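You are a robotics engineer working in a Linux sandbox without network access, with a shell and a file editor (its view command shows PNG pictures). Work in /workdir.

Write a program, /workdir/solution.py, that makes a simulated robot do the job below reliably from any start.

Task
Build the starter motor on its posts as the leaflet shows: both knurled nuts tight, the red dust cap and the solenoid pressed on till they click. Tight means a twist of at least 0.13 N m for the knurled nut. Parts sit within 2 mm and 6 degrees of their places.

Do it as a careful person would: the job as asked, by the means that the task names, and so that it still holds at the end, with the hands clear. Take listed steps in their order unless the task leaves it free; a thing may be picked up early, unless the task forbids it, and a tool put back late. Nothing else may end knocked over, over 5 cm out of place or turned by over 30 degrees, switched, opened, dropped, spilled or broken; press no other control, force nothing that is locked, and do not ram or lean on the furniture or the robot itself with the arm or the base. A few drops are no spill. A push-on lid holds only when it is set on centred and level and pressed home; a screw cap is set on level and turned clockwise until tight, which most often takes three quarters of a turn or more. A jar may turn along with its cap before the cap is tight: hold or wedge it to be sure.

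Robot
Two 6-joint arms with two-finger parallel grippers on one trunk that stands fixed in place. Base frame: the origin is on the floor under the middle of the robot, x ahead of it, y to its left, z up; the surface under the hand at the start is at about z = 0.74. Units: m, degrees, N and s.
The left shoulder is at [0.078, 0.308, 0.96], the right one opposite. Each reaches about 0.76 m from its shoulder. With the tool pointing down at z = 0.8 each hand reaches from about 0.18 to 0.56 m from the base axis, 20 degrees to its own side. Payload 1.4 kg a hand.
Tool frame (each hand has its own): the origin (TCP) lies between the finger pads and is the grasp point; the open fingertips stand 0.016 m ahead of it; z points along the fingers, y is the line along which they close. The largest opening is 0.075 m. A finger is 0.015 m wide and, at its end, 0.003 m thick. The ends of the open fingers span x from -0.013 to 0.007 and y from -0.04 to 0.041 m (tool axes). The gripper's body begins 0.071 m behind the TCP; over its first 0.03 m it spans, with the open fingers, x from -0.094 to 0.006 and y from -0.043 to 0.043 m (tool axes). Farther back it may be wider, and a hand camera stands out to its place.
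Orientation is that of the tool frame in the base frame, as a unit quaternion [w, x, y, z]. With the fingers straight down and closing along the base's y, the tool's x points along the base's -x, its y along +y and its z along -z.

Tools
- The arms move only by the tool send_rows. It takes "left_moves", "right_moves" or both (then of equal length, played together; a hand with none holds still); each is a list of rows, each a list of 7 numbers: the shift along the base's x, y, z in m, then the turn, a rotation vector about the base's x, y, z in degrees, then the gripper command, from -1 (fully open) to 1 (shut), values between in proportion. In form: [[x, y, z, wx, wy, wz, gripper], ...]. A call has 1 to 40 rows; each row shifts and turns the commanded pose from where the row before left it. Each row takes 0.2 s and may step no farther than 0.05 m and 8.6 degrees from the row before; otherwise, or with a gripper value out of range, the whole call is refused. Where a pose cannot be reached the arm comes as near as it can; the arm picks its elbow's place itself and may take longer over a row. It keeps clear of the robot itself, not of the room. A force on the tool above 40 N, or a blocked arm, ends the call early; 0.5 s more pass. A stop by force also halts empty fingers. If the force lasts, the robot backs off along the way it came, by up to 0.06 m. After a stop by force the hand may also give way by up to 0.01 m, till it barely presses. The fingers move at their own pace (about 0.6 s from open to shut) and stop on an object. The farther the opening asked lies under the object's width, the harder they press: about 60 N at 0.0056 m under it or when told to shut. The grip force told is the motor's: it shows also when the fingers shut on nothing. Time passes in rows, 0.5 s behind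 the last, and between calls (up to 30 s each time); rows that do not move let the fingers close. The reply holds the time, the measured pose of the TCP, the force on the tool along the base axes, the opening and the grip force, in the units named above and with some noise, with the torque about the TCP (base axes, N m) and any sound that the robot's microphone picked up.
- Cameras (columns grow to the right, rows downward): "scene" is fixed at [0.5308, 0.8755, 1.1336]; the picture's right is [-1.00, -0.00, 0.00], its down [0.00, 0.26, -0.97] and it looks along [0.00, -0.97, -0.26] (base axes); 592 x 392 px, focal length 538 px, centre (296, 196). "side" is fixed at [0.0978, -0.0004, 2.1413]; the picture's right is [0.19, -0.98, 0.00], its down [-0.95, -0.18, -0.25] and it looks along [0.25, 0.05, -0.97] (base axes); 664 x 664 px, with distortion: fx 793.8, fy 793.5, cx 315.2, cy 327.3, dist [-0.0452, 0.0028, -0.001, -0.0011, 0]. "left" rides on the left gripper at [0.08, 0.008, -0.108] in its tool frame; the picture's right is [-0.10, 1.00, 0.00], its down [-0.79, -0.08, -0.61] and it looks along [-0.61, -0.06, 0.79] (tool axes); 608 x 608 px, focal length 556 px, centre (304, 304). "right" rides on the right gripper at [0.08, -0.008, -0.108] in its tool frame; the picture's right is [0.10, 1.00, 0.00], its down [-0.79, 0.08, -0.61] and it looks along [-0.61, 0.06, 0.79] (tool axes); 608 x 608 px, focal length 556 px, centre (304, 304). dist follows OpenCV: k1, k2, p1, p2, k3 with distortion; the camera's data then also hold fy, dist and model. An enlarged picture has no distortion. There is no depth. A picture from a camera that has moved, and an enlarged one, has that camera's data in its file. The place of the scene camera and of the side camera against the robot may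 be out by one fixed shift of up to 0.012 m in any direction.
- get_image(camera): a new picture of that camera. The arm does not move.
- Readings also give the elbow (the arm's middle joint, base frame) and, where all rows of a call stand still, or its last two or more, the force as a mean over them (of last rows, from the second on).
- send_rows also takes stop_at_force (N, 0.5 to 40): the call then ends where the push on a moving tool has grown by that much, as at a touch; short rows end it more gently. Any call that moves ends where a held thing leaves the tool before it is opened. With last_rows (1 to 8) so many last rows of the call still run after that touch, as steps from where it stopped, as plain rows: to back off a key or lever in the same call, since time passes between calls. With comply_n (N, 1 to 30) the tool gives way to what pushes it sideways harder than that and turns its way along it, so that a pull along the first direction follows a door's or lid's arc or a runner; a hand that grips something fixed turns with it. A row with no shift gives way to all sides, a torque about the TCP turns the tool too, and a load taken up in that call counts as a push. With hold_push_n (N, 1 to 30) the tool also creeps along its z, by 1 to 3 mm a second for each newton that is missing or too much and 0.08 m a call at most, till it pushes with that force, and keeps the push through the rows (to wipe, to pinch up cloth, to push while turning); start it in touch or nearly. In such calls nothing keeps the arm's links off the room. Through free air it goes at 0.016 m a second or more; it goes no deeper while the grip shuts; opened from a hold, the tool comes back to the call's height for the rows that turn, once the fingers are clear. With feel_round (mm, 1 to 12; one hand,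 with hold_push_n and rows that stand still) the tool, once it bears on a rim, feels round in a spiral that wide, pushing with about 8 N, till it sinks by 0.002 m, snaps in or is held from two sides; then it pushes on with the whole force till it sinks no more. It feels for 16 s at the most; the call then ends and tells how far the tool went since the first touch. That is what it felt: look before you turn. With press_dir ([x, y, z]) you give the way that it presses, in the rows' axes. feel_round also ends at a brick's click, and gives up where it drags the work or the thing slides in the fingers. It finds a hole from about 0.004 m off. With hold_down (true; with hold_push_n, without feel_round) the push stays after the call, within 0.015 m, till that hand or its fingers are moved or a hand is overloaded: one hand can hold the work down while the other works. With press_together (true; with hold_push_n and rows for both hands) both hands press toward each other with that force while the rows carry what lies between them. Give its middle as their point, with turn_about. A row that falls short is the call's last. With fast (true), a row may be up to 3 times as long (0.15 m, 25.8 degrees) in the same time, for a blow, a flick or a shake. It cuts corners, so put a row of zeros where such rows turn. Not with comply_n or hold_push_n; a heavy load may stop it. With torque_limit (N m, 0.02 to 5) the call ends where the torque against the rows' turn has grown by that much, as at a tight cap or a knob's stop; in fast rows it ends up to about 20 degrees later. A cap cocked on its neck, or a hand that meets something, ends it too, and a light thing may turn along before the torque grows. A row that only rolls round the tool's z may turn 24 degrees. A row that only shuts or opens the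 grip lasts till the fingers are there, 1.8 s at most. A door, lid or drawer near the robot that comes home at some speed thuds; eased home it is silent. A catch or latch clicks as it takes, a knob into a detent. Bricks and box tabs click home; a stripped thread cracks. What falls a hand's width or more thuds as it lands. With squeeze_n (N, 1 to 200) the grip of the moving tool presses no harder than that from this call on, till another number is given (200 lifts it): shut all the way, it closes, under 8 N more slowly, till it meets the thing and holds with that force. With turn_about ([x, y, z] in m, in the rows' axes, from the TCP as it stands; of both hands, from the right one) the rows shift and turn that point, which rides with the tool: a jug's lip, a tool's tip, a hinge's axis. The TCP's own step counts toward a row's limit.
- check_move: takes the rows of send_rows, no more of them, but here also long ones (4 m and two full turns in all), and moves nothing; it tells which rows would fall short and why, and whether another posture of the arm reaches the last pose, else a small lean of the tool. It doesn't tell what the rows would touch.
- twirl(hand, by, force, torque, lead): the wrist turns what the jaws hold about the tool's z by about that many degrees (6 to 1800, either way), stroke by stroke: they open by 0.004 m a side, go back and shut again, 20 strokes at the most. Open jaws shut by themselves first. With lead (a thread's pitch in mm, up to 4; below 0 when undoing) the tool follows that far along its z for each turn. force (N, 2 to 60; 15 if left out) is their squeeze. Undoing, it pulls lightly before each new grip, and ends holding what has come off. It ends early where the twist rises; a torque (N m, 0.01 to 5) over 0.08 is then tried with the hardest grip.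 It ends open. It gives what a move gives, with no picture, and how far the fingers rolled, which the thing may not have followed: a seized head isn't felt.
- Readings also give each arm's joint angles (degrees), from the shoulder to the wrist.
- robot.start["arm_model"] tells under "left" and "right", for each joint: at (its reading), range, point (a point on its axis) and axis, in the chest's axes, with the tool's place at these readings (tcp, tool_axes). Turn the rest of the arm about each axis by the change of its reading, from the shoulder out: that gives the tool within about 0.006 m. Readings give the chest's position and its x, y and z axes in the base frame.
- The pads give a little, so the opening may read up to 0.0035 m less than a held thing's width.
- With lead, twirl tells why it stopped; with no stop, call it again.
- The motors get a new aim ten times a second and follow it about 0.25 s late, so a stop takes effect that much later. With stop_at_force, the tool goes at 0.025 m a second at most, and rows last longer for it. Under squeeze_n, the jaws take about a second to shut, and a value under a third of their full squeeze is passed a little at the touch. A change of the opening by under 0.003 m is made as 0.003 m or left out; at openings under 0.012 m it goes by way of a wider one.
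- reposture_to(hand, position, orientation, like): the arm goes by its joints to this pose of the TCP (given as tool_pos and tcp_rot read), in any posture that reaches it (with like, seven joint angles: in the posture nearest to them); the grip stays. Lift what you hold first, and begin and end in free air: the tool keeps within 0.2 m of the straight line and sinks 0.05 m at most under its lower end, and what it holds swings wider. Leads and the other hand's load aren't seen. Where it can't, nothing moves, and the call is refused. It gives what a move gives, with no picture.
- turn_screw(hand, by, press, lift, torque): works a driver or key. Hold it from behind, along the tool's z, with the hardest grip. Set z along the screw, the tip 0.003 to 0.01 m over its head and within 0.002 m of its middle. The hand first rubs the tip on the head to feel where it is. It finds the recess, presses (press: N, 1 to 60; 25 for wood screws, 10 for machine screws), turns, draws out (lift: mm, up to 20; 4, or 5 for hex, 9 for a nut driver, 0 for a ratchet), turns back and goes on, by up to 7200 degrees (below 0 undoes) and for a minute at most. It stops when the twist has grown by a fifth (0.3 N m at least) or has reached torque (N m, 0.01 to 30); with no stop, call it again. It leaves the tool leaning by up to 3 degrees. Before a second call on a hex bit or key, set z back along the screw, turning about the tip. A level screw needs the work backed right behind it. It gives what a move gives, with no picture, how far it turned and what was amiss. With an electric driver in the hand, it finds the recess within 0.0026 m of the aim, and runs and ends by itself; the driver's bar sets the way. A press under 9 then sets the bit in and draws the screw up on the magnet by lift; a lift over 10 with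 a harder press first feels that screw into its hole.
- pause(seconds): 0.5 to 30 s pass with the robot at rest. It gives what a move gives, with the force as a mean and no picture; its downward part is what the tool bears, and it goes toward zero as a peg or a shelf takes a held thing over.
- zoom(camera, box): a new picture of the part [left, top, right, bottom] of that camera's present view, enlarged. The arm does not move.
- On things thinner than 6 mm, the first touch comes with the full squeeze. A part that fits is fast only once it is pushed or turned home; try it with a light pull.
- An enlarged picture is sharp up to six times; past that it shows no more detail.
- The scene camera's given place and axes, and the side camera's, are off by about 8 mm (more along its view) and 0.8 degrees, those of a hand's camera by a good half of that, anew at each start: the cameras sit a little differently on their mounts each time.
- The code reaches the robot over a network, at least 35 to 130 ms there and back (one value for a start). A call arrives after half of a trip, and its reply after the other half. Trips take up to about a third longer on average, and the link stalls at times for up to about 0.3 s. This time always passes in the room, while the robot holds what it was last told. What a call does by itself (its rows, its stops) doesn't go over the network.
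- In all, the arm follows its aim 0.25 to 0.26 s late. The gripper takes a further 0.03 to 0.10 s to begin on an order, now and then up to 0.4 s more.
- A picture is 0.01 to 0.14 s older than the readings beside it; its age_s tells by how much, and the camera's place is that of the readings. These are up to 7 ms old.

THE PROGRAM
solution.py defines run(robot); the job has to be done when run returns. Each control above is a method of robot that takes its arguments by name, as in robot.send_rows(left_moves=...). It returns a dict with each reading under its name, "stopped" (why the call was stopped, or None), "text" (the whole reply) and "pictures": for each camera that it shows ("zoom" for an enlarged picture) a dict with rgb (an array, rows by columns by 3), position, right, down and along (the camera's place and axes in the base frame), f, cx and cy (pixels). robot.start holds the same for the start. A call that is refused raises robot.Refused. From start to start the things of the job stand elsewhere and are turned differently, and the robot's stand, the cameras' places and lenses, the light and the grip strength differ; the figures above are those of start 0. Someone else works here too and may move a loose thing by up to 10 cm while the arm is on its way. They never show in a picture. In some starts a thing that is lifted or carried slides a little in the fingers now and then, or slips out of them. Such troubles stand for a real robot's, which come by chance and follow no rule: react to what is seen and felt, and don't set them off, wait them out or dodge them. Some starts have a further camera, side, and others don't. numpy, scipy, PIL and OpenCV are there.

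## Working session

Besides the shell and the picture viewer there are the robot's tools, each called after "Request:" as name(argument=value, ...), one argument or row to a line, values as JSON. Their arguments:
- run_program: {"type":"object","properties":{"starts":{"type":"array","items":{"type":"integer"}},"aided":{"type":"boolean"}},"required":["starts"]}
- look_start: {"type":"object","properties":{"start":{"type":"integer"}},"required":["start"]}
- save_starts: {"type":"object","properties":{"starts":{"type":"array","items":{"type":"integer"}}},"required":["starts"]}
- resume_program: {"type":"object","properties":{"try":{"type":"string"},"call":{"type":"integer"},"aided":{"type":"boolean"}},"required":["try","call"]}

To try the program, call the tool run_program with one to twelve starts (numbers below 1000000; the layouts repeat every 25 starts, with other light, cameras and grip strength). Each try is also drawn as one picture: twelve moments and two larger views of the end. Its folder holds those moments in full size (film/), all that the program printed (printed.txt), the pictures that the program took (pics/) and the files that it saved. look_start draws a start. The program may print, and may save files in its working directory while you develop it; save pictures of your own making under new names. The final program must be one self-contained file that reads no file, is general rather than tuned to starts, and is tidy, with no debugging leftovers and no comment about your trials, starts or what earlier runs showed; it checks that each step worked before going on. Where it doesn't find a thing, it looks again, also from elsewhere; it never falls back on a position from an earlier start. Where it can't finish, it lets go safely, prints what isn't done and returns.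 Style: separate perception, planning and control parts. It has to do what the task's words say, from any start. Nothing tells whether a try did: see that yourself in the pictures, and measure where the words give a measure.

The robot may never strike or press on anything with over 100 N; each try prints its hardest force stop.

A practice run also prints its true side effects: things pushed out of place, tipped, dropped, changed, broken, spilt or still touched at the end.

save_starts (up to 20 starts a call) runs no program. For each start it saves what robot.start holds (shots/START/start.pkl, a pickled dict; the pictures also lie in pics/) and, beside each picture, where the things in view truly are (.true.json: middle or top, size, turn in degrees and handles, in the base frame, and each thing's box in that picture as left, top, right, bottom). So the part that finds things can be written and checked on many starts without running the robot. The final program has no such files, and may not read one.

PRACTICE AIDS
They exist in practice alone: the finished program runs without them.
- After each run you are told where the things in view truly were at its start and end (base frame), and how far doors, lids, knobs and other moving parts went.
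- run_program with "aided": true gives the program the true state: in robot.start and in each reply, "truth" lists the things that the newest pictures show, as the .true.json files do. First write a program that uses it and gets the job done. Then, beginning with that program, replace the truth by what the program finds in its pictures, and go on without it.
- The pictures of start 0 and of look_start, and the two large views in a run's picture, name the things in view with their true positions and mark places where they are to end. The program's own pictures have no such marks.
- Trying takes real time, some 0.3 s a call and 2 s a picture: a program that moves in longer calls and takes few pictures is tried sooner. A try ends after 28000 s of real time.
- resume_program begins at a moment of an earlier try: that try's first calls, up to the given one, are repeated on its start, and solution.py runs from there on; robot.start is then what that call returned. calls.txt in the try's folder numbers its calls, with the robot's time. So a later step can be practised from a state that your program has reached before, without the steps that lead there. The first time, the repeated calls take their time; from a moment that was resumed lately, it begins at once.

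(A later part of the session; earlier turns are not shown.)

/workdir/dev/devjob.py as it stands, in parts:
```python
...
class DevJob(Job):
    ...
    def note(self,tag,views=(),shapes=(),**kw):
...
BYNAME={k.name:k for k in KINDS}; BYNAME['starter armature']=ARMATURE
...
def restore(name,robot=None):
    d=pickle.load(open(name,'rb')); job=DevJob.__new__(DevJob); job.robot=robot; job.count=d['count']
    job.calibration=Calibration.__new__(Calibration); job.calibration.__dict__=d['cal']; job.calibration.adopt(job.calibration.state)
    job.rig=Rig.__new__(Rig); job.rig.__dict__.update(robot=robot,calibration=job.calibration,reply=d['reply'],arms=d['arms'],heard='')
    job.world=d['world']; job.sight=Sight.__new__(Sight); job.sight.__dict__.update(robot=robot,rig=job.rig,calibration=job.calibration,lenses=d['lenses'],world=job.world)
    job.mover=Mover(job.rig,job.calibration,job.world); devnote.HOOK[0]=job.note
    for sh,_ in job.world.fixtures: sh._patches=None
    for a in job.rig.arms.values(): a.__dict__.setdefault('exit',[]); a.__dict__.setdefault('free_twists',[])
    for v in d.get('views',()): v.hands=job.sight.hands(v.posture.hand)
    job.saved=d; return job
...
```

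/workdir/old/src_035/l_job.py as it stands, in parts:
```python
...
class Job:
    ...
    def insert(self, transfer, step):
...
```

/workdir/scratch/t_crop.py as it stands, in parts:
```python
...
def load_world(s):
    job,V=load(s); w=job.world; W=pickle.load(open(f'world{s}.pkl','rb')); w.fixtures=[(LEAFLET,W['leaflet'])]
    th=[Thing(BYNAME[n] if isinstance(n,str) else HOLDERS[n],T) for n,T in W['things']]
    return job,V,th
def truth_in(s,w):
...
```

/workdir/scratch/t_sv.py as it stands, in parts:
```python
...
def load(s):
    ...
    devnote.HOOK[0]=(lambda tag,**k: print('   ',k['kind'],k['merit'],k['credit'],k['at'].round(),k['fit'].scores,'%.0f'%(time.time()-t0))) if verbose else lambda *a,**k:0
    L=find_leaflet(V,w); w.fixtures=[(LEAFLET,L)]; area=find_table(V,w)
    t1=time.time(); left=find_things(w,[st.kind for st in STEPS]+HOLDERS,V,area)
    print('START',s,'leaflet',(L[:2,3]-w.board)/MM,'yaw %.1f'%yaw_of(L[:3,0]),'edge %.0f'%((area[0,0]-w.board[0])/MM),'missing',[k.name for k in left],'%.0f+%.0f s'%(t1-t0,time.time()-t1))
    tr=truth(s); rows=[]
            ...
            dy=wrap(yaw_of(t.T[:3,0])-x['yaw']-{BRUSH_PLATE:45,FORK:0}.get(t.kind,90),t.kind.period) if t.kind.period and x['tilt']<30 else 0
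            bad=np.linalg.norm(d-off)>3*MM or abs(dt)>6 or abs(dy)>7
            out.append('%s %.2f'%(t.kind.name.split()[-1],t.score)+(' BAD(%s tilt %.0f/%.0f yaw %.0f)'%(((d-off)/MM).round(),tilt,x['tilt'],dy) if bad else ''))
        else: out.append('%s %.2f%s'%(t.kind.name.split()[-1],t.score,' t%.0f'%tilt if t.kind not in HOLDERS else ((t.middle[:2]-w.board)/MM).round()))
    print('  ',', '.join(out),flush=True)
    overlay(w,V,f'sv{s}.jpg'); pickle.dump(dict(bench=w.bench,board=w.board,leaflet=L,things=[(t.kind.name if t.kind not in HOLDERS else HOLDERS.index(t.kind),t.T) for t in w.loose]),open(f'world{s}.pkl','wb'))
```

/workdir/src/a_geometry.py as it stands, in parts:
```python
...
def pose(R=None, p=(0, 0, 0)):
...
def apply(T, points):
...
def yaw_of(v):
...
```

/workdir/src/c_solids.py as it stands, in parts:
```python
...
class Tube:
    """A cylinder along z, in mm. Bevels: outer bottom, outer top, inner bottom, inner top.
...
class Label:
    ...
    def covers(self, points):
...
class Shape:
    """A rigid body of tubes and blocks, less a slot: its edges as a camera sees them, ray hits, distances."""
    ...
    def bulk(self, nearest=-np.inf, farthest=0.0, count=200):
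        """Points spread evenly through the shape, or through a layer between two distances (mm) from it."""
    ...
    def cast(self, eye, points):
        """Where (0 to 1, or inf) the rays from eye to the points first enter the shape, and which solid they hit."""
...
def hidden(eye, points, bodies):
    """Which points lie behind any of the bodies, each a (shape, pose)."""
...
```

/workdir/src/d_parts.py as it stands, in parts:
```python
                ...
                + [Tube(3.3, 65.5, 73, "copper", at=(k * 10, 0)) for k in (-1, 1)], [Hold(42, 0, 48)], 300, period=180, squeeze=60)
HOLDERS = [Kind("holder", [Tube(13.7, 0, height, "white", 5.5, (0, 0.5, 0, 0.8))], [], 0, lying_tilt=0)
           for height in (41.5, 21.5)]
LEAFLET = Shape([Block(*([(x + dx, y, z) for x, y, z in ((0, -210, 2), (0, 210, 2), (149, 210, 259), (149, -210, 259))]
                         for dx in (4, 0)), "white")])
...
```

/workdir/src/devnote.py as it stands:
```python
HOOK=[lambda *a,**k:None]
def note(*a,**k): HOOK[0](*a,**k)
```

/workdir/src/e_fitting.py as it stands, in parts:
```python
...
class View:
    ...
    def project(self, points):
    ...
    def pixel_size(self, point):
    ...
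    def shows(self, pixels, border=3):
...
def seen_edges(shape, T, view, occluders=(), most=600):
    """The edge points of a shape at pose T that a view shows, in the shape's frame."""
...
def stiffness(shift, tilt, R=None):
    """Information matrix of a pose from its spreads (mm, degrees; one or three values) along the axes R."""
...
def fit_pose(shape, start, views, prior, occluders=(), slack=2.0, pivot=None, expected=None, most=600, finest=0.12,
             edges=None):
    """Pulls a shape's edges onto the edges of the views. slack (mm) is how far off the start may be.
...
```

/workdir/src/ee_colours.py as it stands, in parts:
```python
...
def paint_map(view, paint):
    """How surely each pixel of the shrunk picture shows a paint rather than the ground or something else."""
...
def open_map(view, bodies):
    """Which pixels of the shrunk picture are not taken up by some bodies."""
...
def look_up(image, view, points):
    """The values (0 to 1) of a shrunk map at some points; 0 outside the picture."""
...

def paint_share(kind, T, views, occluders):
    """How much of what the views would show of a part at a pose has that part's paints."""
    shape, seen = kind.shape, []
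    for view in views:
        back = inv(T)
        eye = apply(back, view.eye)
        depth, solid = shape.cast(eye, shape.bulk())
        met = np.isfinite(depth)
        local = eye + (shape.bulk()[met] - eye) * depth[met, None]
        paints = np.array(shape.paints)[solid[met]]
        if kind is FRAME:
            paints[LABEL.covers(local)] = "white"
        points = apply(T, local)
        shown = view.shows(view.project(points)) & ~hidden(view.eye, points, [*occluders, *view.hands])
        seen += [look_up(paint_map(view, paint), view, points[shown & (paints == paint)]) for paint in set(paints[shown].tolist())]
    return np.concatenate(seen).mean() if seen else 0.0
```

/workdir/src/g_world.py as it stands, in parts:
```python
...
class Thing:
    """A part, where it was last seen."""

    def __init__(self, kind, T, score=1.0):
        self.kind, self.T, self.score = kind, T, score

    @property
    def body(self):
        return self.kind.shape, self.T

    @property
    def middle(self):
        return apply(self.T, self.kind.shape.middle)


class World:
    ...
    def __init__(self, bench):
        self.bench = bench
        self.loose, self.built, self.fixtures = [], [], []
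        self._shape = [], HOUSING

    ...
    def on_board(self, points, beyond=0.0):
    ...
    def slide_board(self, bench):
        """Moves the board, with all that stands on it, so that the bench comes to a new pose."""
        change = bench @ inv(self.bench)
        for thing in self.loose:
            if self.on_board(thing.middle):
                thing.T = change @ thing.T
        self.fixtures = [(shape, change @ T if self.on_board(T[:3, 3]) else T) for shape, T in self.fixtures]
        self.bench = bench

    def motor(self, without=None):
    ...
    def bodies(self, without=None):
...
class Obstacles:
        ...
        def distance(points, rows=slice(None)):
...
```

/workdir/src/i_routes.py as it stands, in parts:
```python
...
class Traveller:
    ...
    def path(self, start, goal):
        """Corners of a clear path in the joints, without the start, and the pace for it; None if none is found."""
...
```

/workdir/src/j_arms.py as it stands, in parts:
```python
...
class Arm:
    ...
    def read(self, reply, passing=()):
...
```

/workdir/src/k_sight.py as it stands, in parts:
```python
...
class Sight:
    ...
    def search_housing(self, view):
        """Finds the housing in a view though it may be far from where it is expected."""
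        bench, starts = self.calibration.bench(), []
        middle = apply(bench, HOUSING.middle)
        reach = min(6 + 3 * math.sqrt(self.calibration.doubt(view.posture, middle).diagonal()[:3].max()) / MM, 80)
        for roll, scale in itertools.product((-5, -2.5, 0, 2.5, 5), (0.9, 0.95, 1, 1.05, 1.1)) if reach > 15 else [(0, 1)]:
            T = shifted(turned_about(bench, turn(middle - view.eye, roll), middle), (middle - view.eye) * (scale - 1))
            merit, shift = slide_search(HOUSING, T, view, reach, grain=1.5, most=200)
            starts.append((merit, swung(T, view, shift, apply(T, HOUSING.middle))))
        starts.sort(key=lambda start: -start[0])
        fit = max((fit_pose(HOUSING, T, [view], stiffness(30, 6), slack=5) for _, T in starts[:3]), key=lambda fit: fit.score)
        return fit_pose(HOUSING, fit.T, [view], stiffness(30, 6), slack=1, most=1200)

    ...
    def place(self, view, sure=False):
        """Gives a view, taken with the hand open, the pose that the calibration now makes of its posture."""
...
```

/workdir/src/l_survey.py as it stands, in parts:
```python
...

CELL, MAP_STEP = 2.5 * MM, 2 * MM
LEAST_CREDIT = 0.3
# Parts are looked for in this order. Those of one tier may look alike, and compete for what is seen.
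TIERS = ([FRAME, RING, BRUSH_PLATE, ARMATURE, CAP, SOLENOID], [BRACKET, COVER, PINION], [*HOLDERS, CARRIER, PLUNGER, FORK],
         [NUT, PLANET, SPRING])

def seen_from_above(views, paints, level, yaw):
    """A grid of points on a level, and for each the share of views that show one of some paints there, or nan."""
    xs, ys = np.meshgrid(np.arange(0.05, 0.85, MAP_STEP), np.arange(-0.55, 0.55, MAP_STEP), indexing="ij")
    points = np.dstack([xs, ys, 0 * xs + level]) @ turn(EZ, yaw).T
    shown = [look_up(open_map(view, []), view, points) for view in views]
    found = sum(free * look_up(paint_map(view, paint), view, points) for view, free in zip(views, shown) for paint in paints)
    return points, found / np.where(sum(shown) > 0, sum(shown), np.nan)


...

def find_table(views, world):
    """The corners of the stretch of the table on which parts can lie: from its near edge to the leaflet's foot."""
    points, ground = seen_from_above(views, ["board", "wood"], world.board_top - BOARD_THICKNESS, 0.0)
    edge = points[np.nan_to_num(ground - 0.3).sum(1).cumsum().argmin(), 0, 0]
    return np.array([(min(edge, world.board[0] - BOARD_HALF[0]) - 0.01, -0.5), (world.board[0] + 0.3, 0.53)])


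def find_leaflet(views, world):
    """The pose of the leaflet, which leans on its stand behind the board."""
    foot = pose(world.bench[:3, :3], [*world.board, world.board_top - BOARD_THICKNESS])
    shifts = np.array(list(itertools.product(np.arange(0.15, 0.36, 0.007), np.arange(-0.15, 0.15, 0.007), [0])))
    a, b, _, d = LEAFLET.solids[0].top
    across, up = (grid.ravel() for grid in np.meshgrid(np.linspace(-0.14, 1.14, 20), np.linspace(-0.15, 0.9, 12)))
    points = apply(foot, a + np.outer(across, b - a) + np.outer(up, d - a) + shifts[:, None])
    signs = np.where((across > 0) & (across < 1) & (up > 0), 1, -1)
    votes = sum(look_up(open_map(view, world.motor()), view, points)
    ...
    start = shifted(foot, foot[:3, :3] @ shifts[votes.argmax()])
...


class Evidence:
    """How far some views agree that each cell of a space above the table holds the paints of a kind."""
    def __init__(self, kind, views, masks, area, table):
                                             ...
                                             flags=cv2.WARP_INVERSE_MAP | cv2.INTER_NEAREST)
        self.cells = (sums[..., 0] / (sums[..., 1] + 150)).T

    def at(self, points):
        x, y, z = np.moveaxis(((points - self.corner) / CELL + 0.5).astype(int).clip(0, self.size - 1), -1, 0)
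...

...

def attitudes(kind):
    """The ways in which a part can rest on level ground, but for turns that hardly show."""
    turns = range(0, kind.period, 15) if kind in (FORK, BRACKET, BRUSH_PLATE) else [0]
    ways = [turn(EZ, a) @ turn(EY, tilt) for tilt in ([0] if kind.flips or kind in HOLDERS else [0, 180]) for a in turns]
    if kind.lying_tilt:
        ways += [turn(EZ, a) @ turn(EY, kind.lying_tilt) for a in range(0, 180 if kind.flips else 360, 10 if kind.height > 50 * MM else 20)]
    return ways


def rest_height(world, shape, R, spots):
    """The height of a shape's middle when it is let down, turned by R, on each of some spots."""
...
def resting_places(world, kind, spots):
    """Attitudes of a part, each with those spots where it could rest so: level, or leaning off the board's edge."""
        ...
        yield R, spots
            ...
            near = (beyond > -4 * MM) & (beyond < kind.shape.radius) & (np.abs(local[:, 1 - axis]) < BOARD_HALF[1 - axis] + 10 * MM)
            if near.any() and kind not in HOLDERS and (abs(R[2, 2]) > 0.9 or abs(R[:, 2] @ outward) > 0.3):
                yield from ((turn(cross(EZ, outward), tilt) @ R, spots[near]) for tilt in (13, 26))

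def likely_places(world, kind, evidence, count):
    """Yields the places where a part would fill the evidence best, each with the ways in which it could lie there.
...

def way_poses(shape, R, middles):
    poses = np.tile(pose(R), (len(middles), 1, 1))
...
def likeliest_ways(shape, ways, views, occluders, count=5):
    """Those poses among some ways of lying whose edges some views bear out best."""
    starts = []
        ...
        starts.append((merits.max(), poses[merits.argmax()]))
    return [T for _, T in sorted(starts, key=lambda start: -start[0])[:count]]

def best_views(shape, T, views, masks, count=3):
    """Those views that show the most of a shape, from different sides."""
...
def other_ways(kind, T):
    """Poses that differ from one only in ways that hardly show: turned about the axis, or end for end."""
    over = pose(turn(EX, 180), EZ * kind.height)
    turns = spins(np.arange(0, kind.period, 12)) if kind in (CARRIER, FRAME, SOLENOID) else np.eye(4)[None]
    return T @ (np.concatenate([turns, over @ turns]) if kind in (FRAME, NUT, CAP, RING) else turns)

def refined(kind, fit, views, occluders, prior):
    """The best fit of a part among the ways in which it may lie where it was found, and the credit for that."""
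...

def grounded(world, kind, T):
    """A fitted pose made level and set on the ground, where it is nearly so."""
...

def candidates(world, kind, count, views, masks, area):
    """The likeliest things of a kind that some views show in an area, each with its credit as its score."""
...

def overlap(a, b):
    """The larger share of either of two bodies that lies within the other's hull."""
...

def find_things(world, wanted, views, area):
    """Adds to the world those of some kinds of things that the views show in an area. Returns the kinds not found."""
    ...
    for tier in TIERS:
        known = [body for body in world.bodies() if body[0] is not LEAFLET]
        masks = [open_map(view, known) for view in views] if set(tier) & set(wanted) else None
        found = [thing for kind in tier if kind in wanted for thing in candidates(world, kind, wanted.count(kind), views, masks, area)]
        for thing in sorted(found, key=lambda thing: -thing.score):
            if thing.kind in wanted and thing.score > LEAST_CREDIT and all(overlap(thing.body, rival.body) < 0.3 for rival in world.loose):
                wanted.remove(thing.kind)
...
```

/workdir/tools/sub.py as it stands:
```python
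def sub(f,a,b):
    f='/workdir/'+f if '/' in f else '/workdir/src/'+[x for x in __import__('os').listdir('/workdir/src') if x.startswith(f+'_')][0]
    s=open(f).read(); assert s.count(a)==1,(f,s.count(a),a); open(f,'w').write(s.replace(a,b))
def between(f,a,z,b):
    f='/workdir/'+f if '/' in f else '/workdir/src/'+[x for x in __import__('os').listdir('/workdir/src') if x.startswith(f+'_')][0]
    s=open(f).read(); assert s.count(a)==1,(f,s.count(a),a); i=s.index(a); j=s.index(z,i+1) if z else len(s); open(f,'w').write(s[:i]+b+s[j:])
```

View /workdir/scratch/crop.jpg

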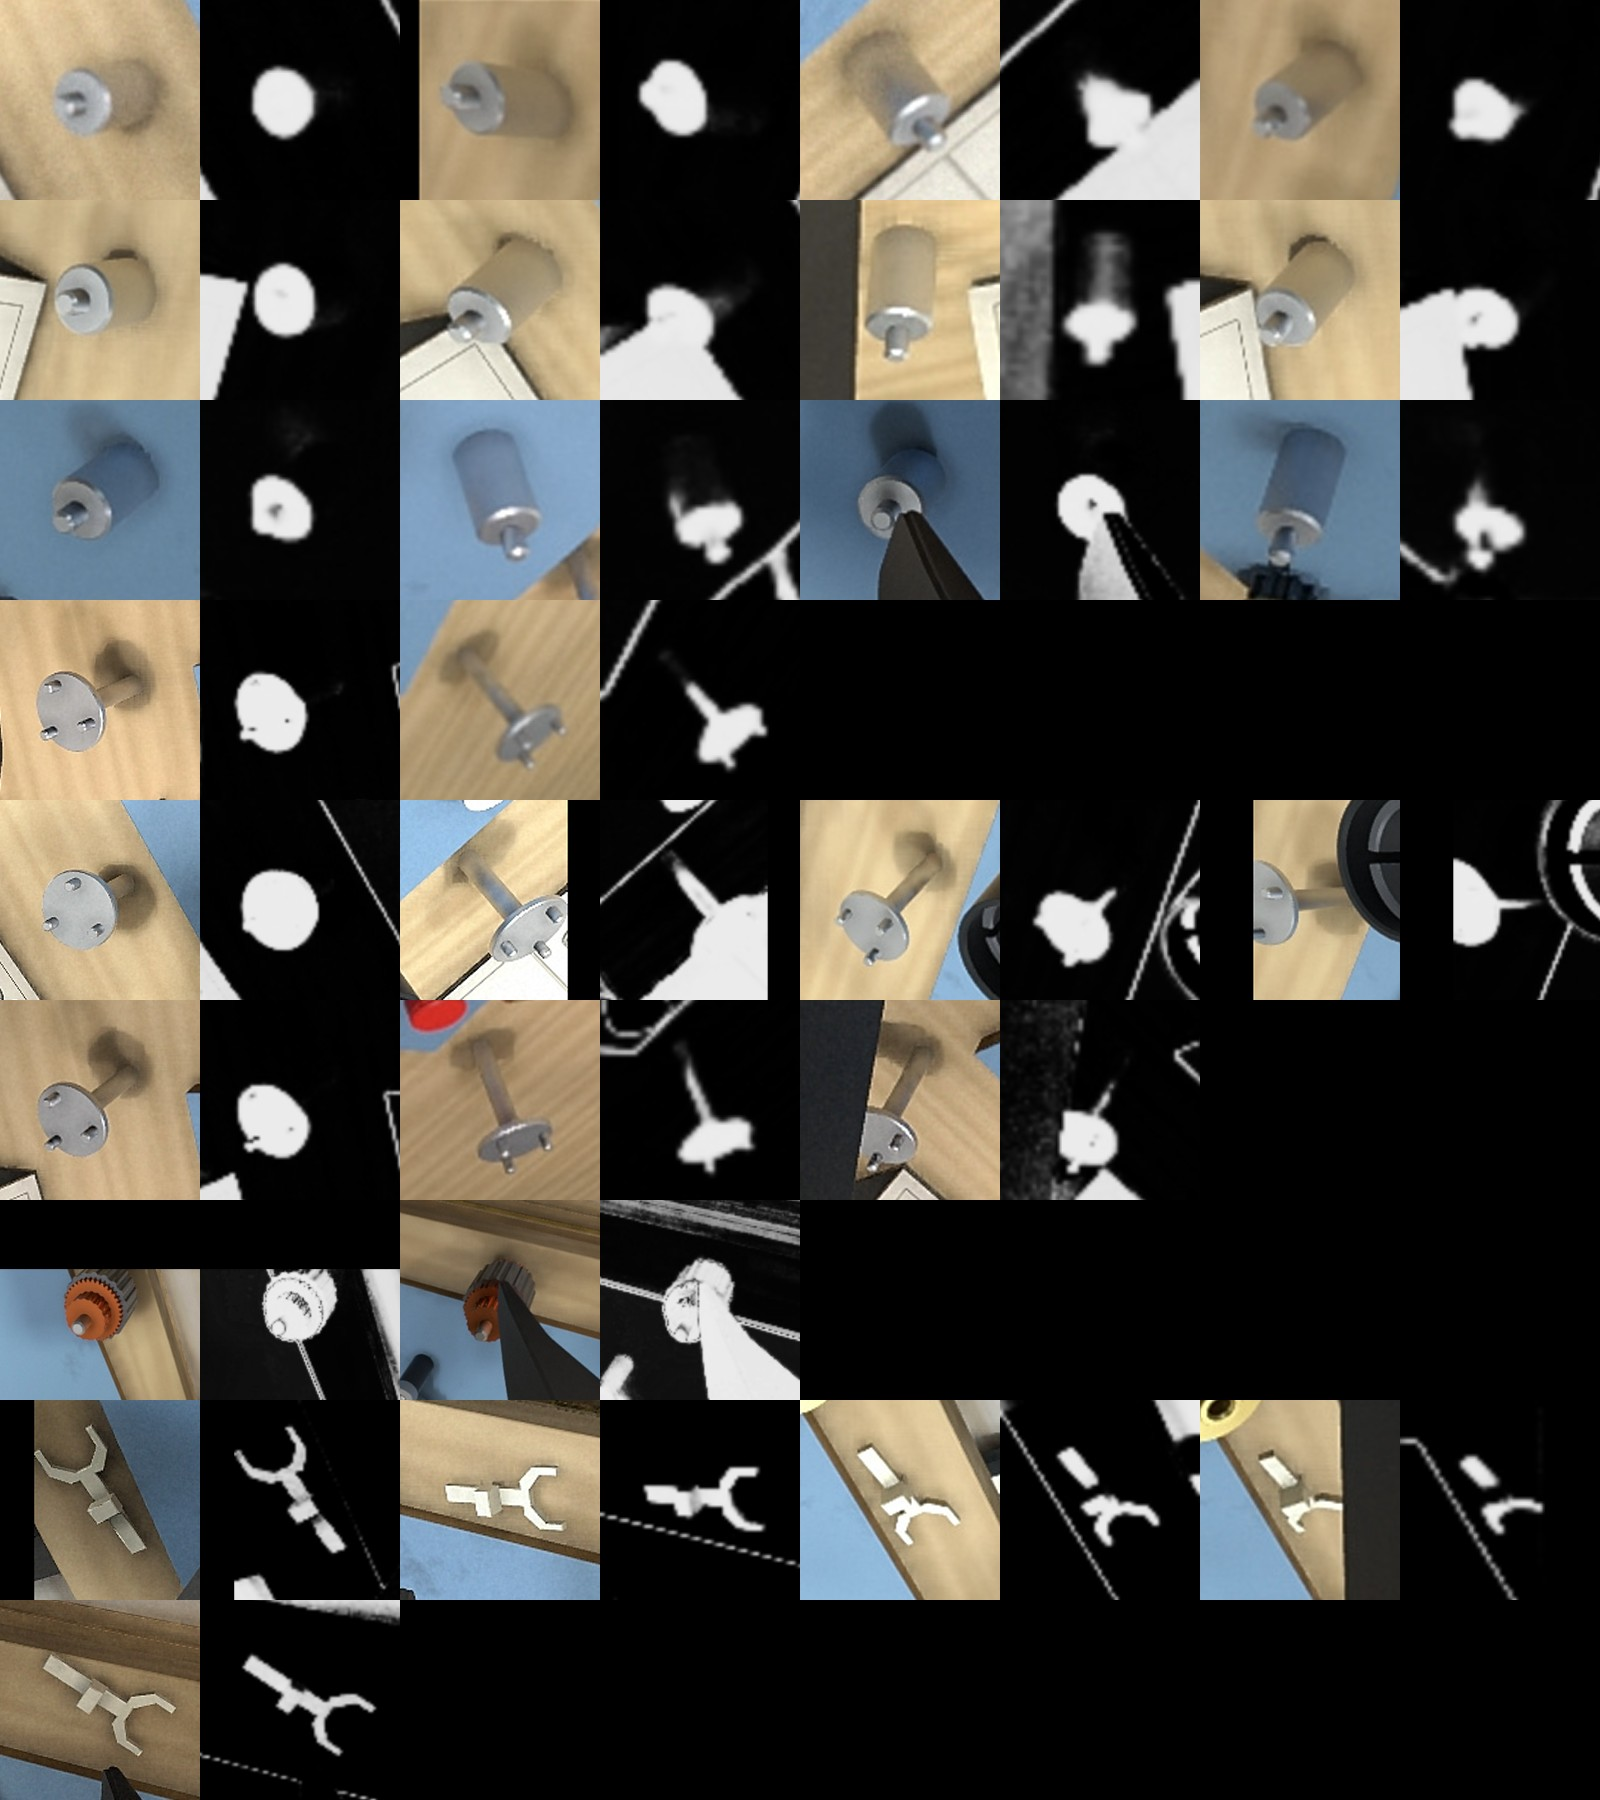

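```bash
cd /workdir; sed -n 176,213p src/i_routes.py; python3 - <<'E'
import sys; sys.path.insert(0,'tools')
from sub import *
sub('ee','''        points = apply(T, local)
        shown = view.shows(view.project(points)) & ~hidden(view.eye, points, [*occluders, *view.hands])
''','''        points = apply(T, local)
        shown = view.shows(view.project(points)) & ~hidden(view.eye, points, [*occluders, *view.hands])
        shown &= (paints != "steel") | (shape.distance(local + T[2, :3] * MM) > 0.4 * MM)
''')
sub('ee','''    """How much of what the views would show of a part at a pose has that part's paints."""''','''    """How much of what the views would show of a part at a pose has its paints. Steel walls only mirror the ground."""''')
between('l','def likely_places','def way_poses','''@functools.lru_cache(256)
def telling_points(shape, up):
    """Points, from its middle, in which a shape shows its paint when a direction of it is up, and points round those."""
    inside, outside = shape.bulk(), shape.bulk(3.0, 6.0)
    if set(shape.paints) == {"steel"}:
        inside = shape.bulk(-2.0, 0.0, 600)
        inside = inside[np.isinf(shape.cast(shape.middle + up, inside + np.array(up) * 3 * MM)[0])]
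        outside = outside[np.argsort(np.linalg.norm(outside[:, None] - inside, axis=2).min(1))[:100]]
    return [np.random.default_rng(0).permutation(points)[:40] - shape.middle for points in (inside, outside)]


def likely_places(world, kind, evidence, count):
    """Yields the places where a part would fill the evidence best, each with the ways in which it could lie there.

    A way is an attitude, places for the part's middle, and how well it would fill the evidence at each."""
    shape, ways = kind.shape, []
    for R, spots in resting_places(world, kind, evidence.spots(world)):
        inside, outside = (points @ R.T for points in telling_points(shape, tuple(R[2].round())))
        middles = np.c_[spots, rest_height(world, shape, R, spots)]
        for some, least in ((3, 0.12), (9, 0.25)):
            middles = middles[evidence.at(middles, inside[:some]) > least]
        if len(middles):
            ways.append((R, middles, evidence.at(middles, inside) - 0.85 * evidence.at(middles, outside)))
    for _ in range(count if ways else 0):
        _, middles, merits = max(ways, key=lambda way: way[2].max())
        middle, best, here = middles[merits.argmax()], merits.max(), []
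        if best < 0.06:
            return
        for R, middles, merits in ways:
            distances = np.linalg.norm(middles - middle, axis=1)
            near = (distances < 0.4 * shape.radius + 4 * MM) & (merits > 0.4 * best - 0.05)
            if near.any():
                here.append((R, middles[near], merits[near]))
            merits[distances < 0.8 * shape.radius] = -1
        yield sorted(here, key=lambda way: -way[2].max() - 0.1 * (way[0][2, 2] > 0.999))[:30]


''')
between('l','    def at(self, points)','def attitudes','''    def at(self, middles, offsets):
        """For each of some middles the mean evidence at some offsets from it."""
        cells = ((middles[:, None] - self.corner + offsets) / CELL + 0.5).astype(np.int32)
        return self.cells.take(np.ravel_multi_index(cells.T, self.size, mode="clip")).mean(0)

    def spots(self, world):
        """Places on the table over which there is something, but for those behind the leaflet's foot."""
        found = cv2.dilate((self.cells[:, :, 3:].max(2) > 0.45).astype(np.uint8), np.ones((3, 3), np.uint8))
        spots = np.argwhere(found) * CELL + self.corner[:2]
        x, y, _ = apply(inv(world.leaflet), np.c_[spots, spots[:, 0]]).T
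        return spots[(x < 0) | (np.abs(y) > 0.215)]


''')
sub('l','''        self.cells = (sums[..., 0] / (sums[..., 1] + 150)).T''','''        self.cells = np.ascontiguousarray((sums[..., 0] / (sums[..., 1] + 100)).T)''')
sub('l','''    """Those poses among some ways of lying whose edges some views bear out best."""''','''    """Those poses among some ways of lying whose edges some views bear out best, and how well they do."""''')
sub('l','''    return [T for _, T in sorted(starts, key=lambda start: -start[0])[:count]]''','''    starts.sort(key=lambda start: -start[0])
    return starts[0][0], [T for _, T in starts[:count]]''')
between('l','def refined','def grounded','''def refined(kind, T, views, occluders, prior):
    """The best fit of a part among the ways in which it may lie where it was found."""
    ways = other_ways(kind, T)
    if len(ways) > 2:
        ways = sorted(ways, key=lambda T: -support(kind, fit_pose(kind.shape, T, views, prior, occluders, 0.3, most=250), views, occluders))
    return max((fit_pose(kind.shape, T, views, prior, occluders, 1.5) for T in ways[:4]),
               key=lambda fit: support(kind, fit, views, occluders))


def painted(kind, fit, views, occluders):
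    shares = [paint_share(kind, T, [view], occluders) for view, T in zip(views, fit.seen_at)]
    return np.average(shares, weights=fit.counts + 1e-6)


def support(kind, fit, views, occluders):
    """How much speaks for one fit of a part against others. Parts seldom lie upside down."""
    return (fit.score - 0.25) * math.sqrt(fit.count) * painted(kind, fit, views, occluders) * (1 - 0.06 * (fit.T[2, 2] < -0.7))


def credit_for(kind, fit, views, occluders):
    """How well both the edges and the colours of some views bear out a part at a fitted pose."""
    return fit.score * min(painted(kind, fit, views, occluders) / 0.7, 1) * min(fit.count / 60, 1)


''')
between('l','def candidates','def overlap','''def candidates(world, kind, count, views, masks, area, breadth):
    """The likeliest things of a kind that some views show in an area, each with its credit as its score."""
    evidence = Evidence(kind, views, masks, area, world.board_top - BOARD_THICKNESS)
    shape, occluders, prior, places, things = kind.shape, world.bodies(), stiffness((4, 4, 1), (6, 6, 15)), [], []
    for ways in likely_places(world, kind, evidence, count + breadth):
        R, middles, merits = ways[0]
        near = best_views(shape, way_poses(shape, R, middles)[merits.argmax()], views, masks)
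        if near:
            places.append((*likeliest_ways(shape, ways, near, occluders), near))
    for merit, starts, near in sorted(places, key=lambda place: -place[0])[:count + breadth // 2]:
        if sum(thing.score > 0.62 for thing in things) < count + (kind in TIERS[-1]):
            fit = max((fit_pose(shape, T, near, prior, occluders, 2.5, most=200) for T in starts),
                      key=lambda fit: support(kind, fit, near, occluders))
            if credit_for(kind, fit, near, occluders) > 0.7 * LEAST_CREDIT:
                fit = refined(kind, fit.T, near, occluders, prior)
                things.append(Thing(kind, grounded(world, kind, fit.T), credit_for(kind, fit, near, occluders)))
            note("candidate", kind=kind.name, merit=round(merit, 2), credit=round(credit_for(kind, fit, near, occluders), 2), at=apply(fit.T, kind.shape.middle) / MM, fit=fit)
    return things


''')
sub('l','def find_things(world, wanted, views, area):','def find_things(world, wanted, views, area, breadth=5):')
sub('l','''        known = [body for body in world.bodies() if body[0] is not LEAFLET]
        masks = [open_map(view, known) for view in views] if set(tier) & set(wanted) else None
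        found = [thing for kind in tier if kind in wanted for thing in candidates(world, kind, wanted.count(kind), views, masks, area)]
''','''        known = [body for body in world.bodies() if body[0] is not LEAFLET]
        masks = [open_map(view, known) for view in views] if set(tier) & set(wanted) else None
        found = [thing for kind in tier if kind in wanted
                 for thing in candidates(world, kind, wanted.count(kind), views, masks, area, breadth)]
''')
sub('l','[*HOLDERS, CARRIER, PLUNGER, FORK]','[CARRIER, PLUNGER, FORK]')
sub('l',' if kind.flips or kind in HOLDERS else',' if kind.flips else')
sub('l',' and kind not in HOLDERS and',' and')
between('l','def seen_from_above','def find_leaflet','''def find_table(views, world):
    """The corners of the stretch of the table on which parts can lie: from its near edge to the leaflet's foot."""
    xs, ys = np.meshgrid(np.arange(0.05, 0.85, CELL), np.arange(-0.55, 0.55, 4 * CELL), indexing="ij")
    points = np.dstack([xs, ys, 0 * xs + world.board_top - BOARD_THICKNESS])
    shown = [look_up(open_map(view, []), view, points) for view in views]
    ground = sum(free * look_up(paint_map(view, paint), view, points) for view, free in zip(views, shown) for paint in ("board", "wood"))
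    edge = xs[((ground - 0.3 * sum(shown)) / (sum(shown) + 0.1)).sum(1).cumsum().argmin(), 0]
    return np.array([(min(edge, world.board[0] - BOARD_HALF[0]) - 0.01, -0.5), (world.board[0] + 0.3, 0.53)])


''')
sub('l','CELL, MAP_STEP = 2.5 * MM, 2 * MM','CELL = 2.5 * MM')
between('d','HOLDERS = ','LEAFLET =','''HOLDERS = Shape([Tube(13.7, -0.8, top, "white", 5.5, (0, 0.5, 0, 0.8), at=at) for at, top in (((133, -80), 41), ((125, 120), 21))])
''')
sub('g','''        self.loose, self.built, self.fixtures = [], [], []
''','''        self.loose, self.built, self.leaflet, self.unseen = [], [], None, []
''')
sub('g','''    @property
    def board(self)''','''    @property
    def fixtures(self):
        return [(HOLDERS, self.bench)] + [(LEAFLET, self.leaflet)] * (self.leaflet is not None) + self.unseen

    @property
    def board(self)''')
sub('g','''        self.fixtures = [(shape, change @ T if self.on_board(T[:3, 3]) else T) for shape, T in self.fixtures]
''','')
E
cd scratch; python3 - <<'E'
import sys; sys.path.insert(0,'/workdir/dev')
from devjob import *
for s in (0,1,2,3,4,5,6,7,9,10,14,15):
    W=pickle.load(open(f'world{s}.pkl','rb')); print(s,[(n,(inv(W['bench'])@T)[:3,3]/MM) for n,T in sorted([x for x in W['things'] if not isinstance(x[0],str)],key=lambda x:x[0])])
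E
sed -i 's/w.fixtures=\[(LEAFLET,L)\]/w.leaflet=L/; s/+HOLDERS,V,area/,V,area/; s/ if t.kind not in HOLDERS else ((t.middle\[:2\]-w.board)\/MM).round()//; s/t.kind.name if t.kind not in HOLDERS else HOLDERS.index(t.kind)/t.kind.name/' t_sv.py; sed -i "s/w.fixtures=\[(LEAFLET,W\['leaflet'\])\]/w.leaflet=W['leaflet']/; s/BYNAME\[n\] if isinstance(n,str) else HOLDERS\[n\]/BYNAME[n]/" t_crop.py; sed -i "s/    for sh,_ in job.world.fixtures: sh._patches=None/    job.world.__dict__.setdefault('leaflet',None); job.world.__dict__.setdefault('unseen',[])/" ../dev/devjob.py
```

```text
            rows = np.arange(first, first + count)[::-1]
            if count * STROKE_STEP > 40 and headroom[rows].max() > 5:
                options.append((count * STROKE_STEP - 1.2 * tilt - 30 * costs[rows].mean(), hand, tools[rows], headroom[rows].argmax()))
    return max(options, key=lambda option: option[0])[1:] if options else None


def looking_tools(mount, distances):
    """Tool poses that put the origin in the free part of the hand camera's picture, and the lines of sight."""
    sight = mount[:3, :3] @ unit([0, -0.22, 1])
    tools, lines = [], []
    for elevation, azimuth in itertools.product((20, 30, 40, 50, 60, 70, 80), range(-180, 180, 15)):
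        line = heading(azimuth) * math.cos(math.radians(elevation)) - EZ * math.sin(math.radians(elevation))
        R = frame_from(line, -heading(azimuth)) @ frame_from(sight, EX).T
        for roll, distance in itertools.product(range(-100, 101, 20), distances):
            rolled = turn(line, roll) @ R
            tools.append(pose(rolled, -line * distance - rolled @ mount[:3, 3]))
            lines.append(line * distance)
    return np.array(tools), np.array(lines)


def best_viewpoint(traveller, choices, points, occluders, preference, start):
    """Joints from which a hand's camera sees some points well. preference gives a cost to each line of sight."""
    tools, lines = choices
    target = points.mean(0)
    tools = raised(tools, target)
    joints = solve_joints(traveller.hand, tools)[0]
    costs = reach_cost(traveller.hand, tools) + preference(lines) + np.abs(joints - start).max(1) / 250
    best, best_cost = None, np.inf
    order = np.argsort(costs)[:np.isfinite(costs).sum()]
    for batch in np.array_split(order, len(order) // 40 + 1):
        if not len(batch) or costs[batch[0]] > best_cost:
            break
        for k in batch[traveller.room(tools[batch]) >= PATH_MARGIN]:
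            if costs[k] < best_cost and traveller.arm_gap(joints[k]) > ARM_MARGIN + 10 * MM:
                cost = costs[k] + 3 * hidden(target - lines[k], points, occluders).mean()
                if cost < best_cost:
                    best, best_cost = joints[k], cost
    return best
0 [(0, array([133.18, -80.03,  -0.8 ])), (1, array([124.98, 119.36,  -0.8 ]))]
1 [(0, array([133.06, -80.14,  -0.8 ])), (1, array([124.25, 119.81,  -0.8 ]))]
2 [(0, array([132.96, -80.18,  -0.8 ])), (1, array([124.24, 119.82,  -0.8 ]))]
3 [(0, array([133.  , -80.72,  -0.8 ])), (1, array([124.43, 120.12,  -0.8 ]))]
4 [(0, array([133.51, -80.99,  -0.8 ]))]
5 [(0, array([132.95, -80.22,  -0.8 ])), (1, array([124.88, 120.14,  -0.8 ]))]
6 [(0, array([133.31, -80.3 ,  -0.8 ])), (1, array([124.49, 120.22,  -0.8 ]))]
7 [(0, array([133.66, -80.38,  -0.8 ])), (1, array([125.14, 120.23,  -0.8 ]))]
9 [(0, array([133.05, -80.3 ,  -0.8 ])), (1, array([124.4 , 120.37,  -0.8 ]))]
10 [(0, array([133.26, -80.32,  -0.8 ])), (1, array([124.24, 120.7 ,  -0.8 ]))]
14 [(0, array([133.25, -80.01,  -0.8 ])), (1, array([124.33, 120.07,  -0.8 ]))]
15 [(0, array([132.84, -80.48,  -0.8 ])), (1, array([124.62, 120.26,  -0.8 ]))]
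```

```bash
cd /workdir/scratch; sed -i 's/(((133, -80), 41), ((125, 120), 21))/(((133.2, -80.3), 40.7), ((124.5, 120.1), 20.7))/' ../src/d_parts.py; cat > sv_all.sh <<'E'
export OMP_NUM_THREADS=1; python3 t_sv.py 0 1 2 3 4 5 > a.txt 2>&1 & python3 t_sv.py 6 7 9 10 14 15 > b.txt 2>&1; wait; cat a.txt b.txt | grep -v "   frame \["
E
python3 - <<'E'
s=open('t_sv.py').read()
s=s.replace("out.append('%s %.2f'%(t.kind.name.split()[-1],t.score)+","(bad or t.score<.7) and out.append('%s %.2f'%(t.kind.name,t.score)+").replace("abs(dt)>6","abs(dt)>8").replace("'leaflet',(L[:2,3]-w.board)/MM,'yaw %.1f'%yaw_of(L[:3,0]),'edge %.0f'%((area[0,0]-w.board[0])/MM),","")
open('t_sv.py','w').write(s)
E
bash sv_all.sh
```

```text
START 0 missing [] 2+47 s
   cap 0.84 t0, solenoid 0.83 t90, field frame 0.66, end bracket 0.62, solenoid plunger 0.69, shift fork 0.66, planet carrier 0.64
START 1 missing [] 2+47 s
   cap 0.82 t6, solenoid 0.82 t90, solenoid plunger 0.66, planet carrier 0.41 BAD([-4.  5.  6.] tilt 86/76 yaw 0)
START 2 missing [] 1+60 s
   cap 0.88 t7, solenoid 0.73 t90, ring gear 0.66, field frame 0.65, pinion drive 0.70, end bracket 0.54 BAD([ 0.  1. -0.] tilt 0/0 yaw -9), solenoid plunger 0.65, planet carrier 0.65, return spring 0.65
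START 3 missing [] 1+51 s
   cap 0.78 t39, solenoid 0.76 t90, planet carrier 0.67
START 4 missing [] 1+56 s
   cap 0.91 t180, field frame 0.82 BAD([1. 1. 0.] tilt 0/0 yaw 64), solenoid 0.80 t90, planet carrier 0.67
START 5 missing [] 1+48 s
   solenoid 0.85 t90, cap 0.81 t0, solenoid plunger 0.68, knurled nut 0.88 BAD([1. 0. 0.] tilt 10/0 yaw 0), return spring 0.56 BAD([-359.  -86.    3.] tilt 73/90 yaw 0)
START 6 missing [] 2+46 s
   solenoid 0.88 t90, cap 0.85 t6, ring gear 0.46, end bracket 0.65, planet carrier 0.59, planet gear 0.67
START 7 missing [] 1+48 s
   solenoid 0.68 t90, cap 0.67 t0, field frame 0.60, armature 0.40 BAD([ 6. -0. -0.] tilt 0/0 yaw 0), end bracket 0.58 BAD([1. 1. 0.] tilt 20/20 yaw 25)
START 9 missing ['armature'] 1+57 s
   solenoid 0.84 t90, cap 0.81 t0, ring gear 0.64, pinion drive 0.67, shift fork 0.70, solenoid plunger 0.66
START 10 missing ['armature'] 1+45 s
   cap 0.85 t0, solenoid 0.81 t108, field frame 0.67, solenoid plunger 0.69, planet carrier 0.69, shift fork 0.67, planet gear 0.84 BAD([-403.  478.    4.] tilt 90/0 yaw 0)
START 14 missing [] 1+52 s
   cap 0.89 t0, field frame 0.81 BAD([ 1.  0. -0.] tilt 0/0 yaw 56), solenoid 0.76 t106, brush plate 0.50 BAD([-1. -0. -0.] tilt 180/0 yaw 42), ring gear 0.42 BAD([-2. -1.  4.] tilt 0/0 yaw 0), end bracket 0.54 BAD([-1.  1. -0.] tilt 25/23 yaw 84), planet carrier 0.68, return spring 0.66
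START 15 missing [] 1+44 s
   solenoid 0.89 t90, cap 0.79 t0, field frame 0.68, solenoid plunger 0.70, shift fork 0.64, planet carrier 0.64, planet gear 0.68
```

```bash
cd /workdir; python3 - <<'E'
import sys; sys.path.insert(0,'tools')
from sub import *
sub('l','''    for ways in likely_places(world, kind, evidence, count + breadth):
        R, middles, merits = ways[0]
        near = best_views(shape, way_poses(shape, R, middles)[merits.argmax()], views, masks)
        if near:
            places.append((*likeliest_ways(shape, ways, near, occluders), near))
''','''    for ways in likely_places(world, kind, evidence, 4 * (count + breadth)):
        poses = [way_poses(shape, R, middles)[merits.argmax()] for R, middles, merits in ways[:4]]
        near = best_views(shape, poses[0], views, masks)
        if near and any(least_paint_share(kind, T, near, occluders) > 0.15 for T in poses):
            places.append((*likeliest_ways(shape, ways, near, occluders), near))
        if len(places) == count + breadth:
            break
''')
sub('l','kind in (CARRIER, FRAME, SOLENOID) else','kind.period and kind is not FORK else')
between('ee','def paint_share',None,'''def paints_seen(kind, T, views, occluders):
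    """For each paint of a part at a pose: how surely the views show it at points where they should.

    Steel walls are left out, since they only mirror the ground."""
    shape, seen = kind.shape, {}
    for view in views:
        eye = apply(inv(T), view.eye)
        depth, solid = shape.cast(eye, shape.bulk())
        met = np.isfinite(depth)
        local = eye + (shape.bulk()[met] - eye) * depth[met, None]
        paints = np.array(shape.paints)[solid[met]]
        if kind is FRAME:
            paints[LABEL.covers(local)] = "white"
        points = apply(T, local)
        shown = view.shows(view.project(points)) & ~hidden(view.eye, points, [*occluders, *view.hands])
        shown &= (paints != "steel") | (shape.distance(local + T[2, :3] * MM) > 0.4 * MM)
        for paint in set(paints[shown].tolist()):
            seen.setdefault(paint, []).extend(look_up(paint_map(view, paint), view, points[shown & (paints == paint)]))
    return list(seen.values())


def paint_share(kind, T, views, occluders):
    """How much of what the views would show of a part at a pose has that part's paints."""
    return np.mean(sum(paints_seen(kind, T, views, occluders), []) or 0.0)


def least_paint_share(kind, T, views, occluders):
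    """The same for that one of its main paints which shows the least."""
    seen = paints_seen(kind, T, views, occluders)
    return min((np.mean(values) for values in seen if len(values) > 0.3 * max(map(len, seen))), default=0.0)
''')
E
cd scratch; bash sv_all.sh
```

```text
START 0 missing [] 1+54 s
   cap 0.84 t0, solenoid 0.83 t90, field frame 0.66, end bracket 0.62, solenoid plunger 0.69, shift fork 0.66, planet carrier 0.64
START 1 missing [] 1+45 s
   cap 0.82 t6, solenoid 0.82 t90, solenoid plunger 0.66, planet carrier 0.41 BAD([-4.  5.  6.] tilt 86/76 yaw 0)
START 2 missing [] 2+49 s
   cap 0.88 t7, solenoid 0.73 t90, ring gear 0.66, field frame 0.65, pinion drive 0.70, end bracket 0.67, solenoid plunger 0.65, planet carrier 0.65, return spring 0.65
START 3 missing [] 1+66 s
   cap 0.78 t39, solenoid 0.76 t90, planet carrier 0.67
START 4 missing [] 3+61 s
   cap 0.91 t180, field frame 0.82 BAD([1. 1. 0.] tilt 0/0 yaw 64), solenoid 0.80 t90, planet carrier 0.67
START 5 missing [] 1+45 s
   solenoid 0.85 t90, cap 0.81 t0, solenoid plunger 0.68, knurled nut 0.88 BAD([1. 0. 0.] tilt 10/0 yaw 0), return spring 0.56 BAD([-359.  -86.    3.] tilt 73/90 yaw 0)
START 6 missing [] 2+52 s
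   solenoid 0.88 t90, cap 0.85 t6, ring gear 0.46, planet carrier 0.59, planet gear 0.67
START 7 missing [] 2+57 s
   solenoid 0.68 t90, cap 0.67 t0, field frame 0.60, armature 0.44 BAD([-5.  1.  9.] tilt 6/0 yaw 0)
START 9 missing [] 1+47 s
   solenoid 0.84 t90, cap 0.81 t0, ring gear 0.64, pinion drive 0.67, shift fork 0.70, solenoid plunger 0.66
START 10 missing ['armature', 'solenoid'] 2+56 s
   cap 0.85 t0, field frame 0.67, solenoid plunger 0.69, planet carrier 0.69, shift fork 0.67, planet gear 0.84 BAD([-403.  478.    4.] tilt 90/0 yaw 0)
START 14 missing [] 4+65 s
   cap 0.89 t0, field frame 0.81 BAD([ 1.  0. -0.] tilt 0/0 yaw 56), solenoid 0.76 t106, brush plate 0.50 BAD([-1. -0. -0.] tilt 180/0 yaw 42), ring gear 0.42 BAD([-2. -1.  4.] tilt 0/0 yaw 0), planet carrier 0.68, return spring 0.66
START 15 missing [] 1+45 s
   solenoid 0.89 t90, cap 0.79 t0, field frame 0.68, solenoid plunger 0.70, shift fork 0.64, planet carrier 0.64, planet gear 0.68
```

```bash
cd /workdir/scratch; cat > t_crop2.py <<'E'
from t_crop import *
rows=[]
for a in sys.argv[1:]:
    s,name=a.split(':'); s=int(s); job,V,th=load_world(s); w=job.world
    f=[t for t in th if name in t.kind.name]
    if not f: t=[t for t in truth_in(s,w) if name in t['name']][0]; k=BYNAME[t['name']]; f=[Thing(k,pose(None,t['centre']-k.shape.middle))]
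    t=f[0]; k=t.kind; T=t.T
    masks=[open_map(v,w.motor()) for v in V]; near=best_views(k.shape,T,V,masks,4); row=[]
    print(a,t.middle,'paint',[np.round([np.mean(x) for x in paints_seen(k,T,[v],w.motor())],2) for v in near],'edges',fit_pose(k.shape,T,near,stiffness(2,3),w.motor()).scores)
    for v in near:
        c=v.project(t.middle); r=k.shape.radius*1.3/v.pixel_size(t.middle); A=np.array([[100/r,0,100-c[0]*100/r],[0,100/r,100-c[1]*100/r]])
        im=cv2.warpAffine(v.rgb[:,:,::-1].copy(),A,(200,200),flags=cv2.INTER_CUBIC); im2=im.copy()
        for u in (v.project(apply(T,seen_edges(k.shape,T,v,(),600)[0]))-.5)@A[:,:2].T+A[:,2]: cv2.circle(im2,(int(u[0]*16),int(u[1]*16)),12,(0,255,0),-1,cv2.LINE_AA,4)
        row+=[im,im2]
    rows.append(np.hstack(row+[np.zeros((200,200,3),np.uint8)]*(8-len(row))))
cv2.imwrite('crop.jpg',np.vstack(rows),[1,90])
E
python3 t_crop2.py 1:carrier 5:spring 6:ring 14:ring 14:brush 7:armature 10:armature 3:cap; python3 t_sv.py 10 v | grep "arma\|solenoid 0"
```

```text
1:carrier [ 0.44  -0.314  0.759] paint [array([0.71]), array([0.56]), array([0.91])] edges [0.443 0.364 0.45 ]
5:spring [ 0.264 -0.101  0.748] paint [array([0.65]), array([0.54]), array([0.47]), array([0.77])] edges [0.516 0.724 0.552 0.297]
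6:ring [0.314 0.416 0.749] paint [array([0.48]), array([0.62]), array([0.26])] edges [0.576 0.753 0.528]
14:ring [0.631 0.272 0.753] paint [array([0.75]), array([0.11]), array([0.72]), array([0.04])] edges [0.788 0.255 0.633 0.243]
14:brush [0.403 0.237 0.758] paint [array([0.11, 0.6 ]), array([0.16, 0.74]), array([0.09, 0.66]), array([0.26, 0.58])] edges [0.44  0.592 0.543 0.465]
7:armature [0.571 0.117 0.799] paint [array([0.79, 0.37, 0.72]), array([0.79, 0.64]), array([0.77, 0.55]), array([0.63, 0.68])] edges [0.588 0.492 0.375 0.413]
10:armature [0.349 0.134 0.802] paint [array([0.86, 0.73, 0.72]), array([0.82, 0.68]), array([0.82, 0.84]), array([0.79, 0.77])] edges [0.729 0.755 0.794 0.73 ]
3:cap [ 0.296 -0.009  0.751] paint [array([0.88]), array([0.85])] edges [0.801 0.768]
    armature 0.15 0.09 [255. 125. 760.] [0.191 0.379] 24
    armature 0.15 0.09 [ 382. -279.  787.] [0.212 0.277] 24
    armature 0.14 0.04 [ 572. -267.  763.] [0.232 0.247 0.161] 24
    solenoid 0.15 0.08 [ 570. -278.  767.] [0.204 0.315 0.222] 32
    solenoid 0.11 0.09 [245. 185. 761.] [0.17  0.324] 32
    solenoid 0.11 0.14 [344. 371. 776.] [0.391 0.063] 32
START 10 missing ['armature', 'solenoid'] 3+58 s
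```

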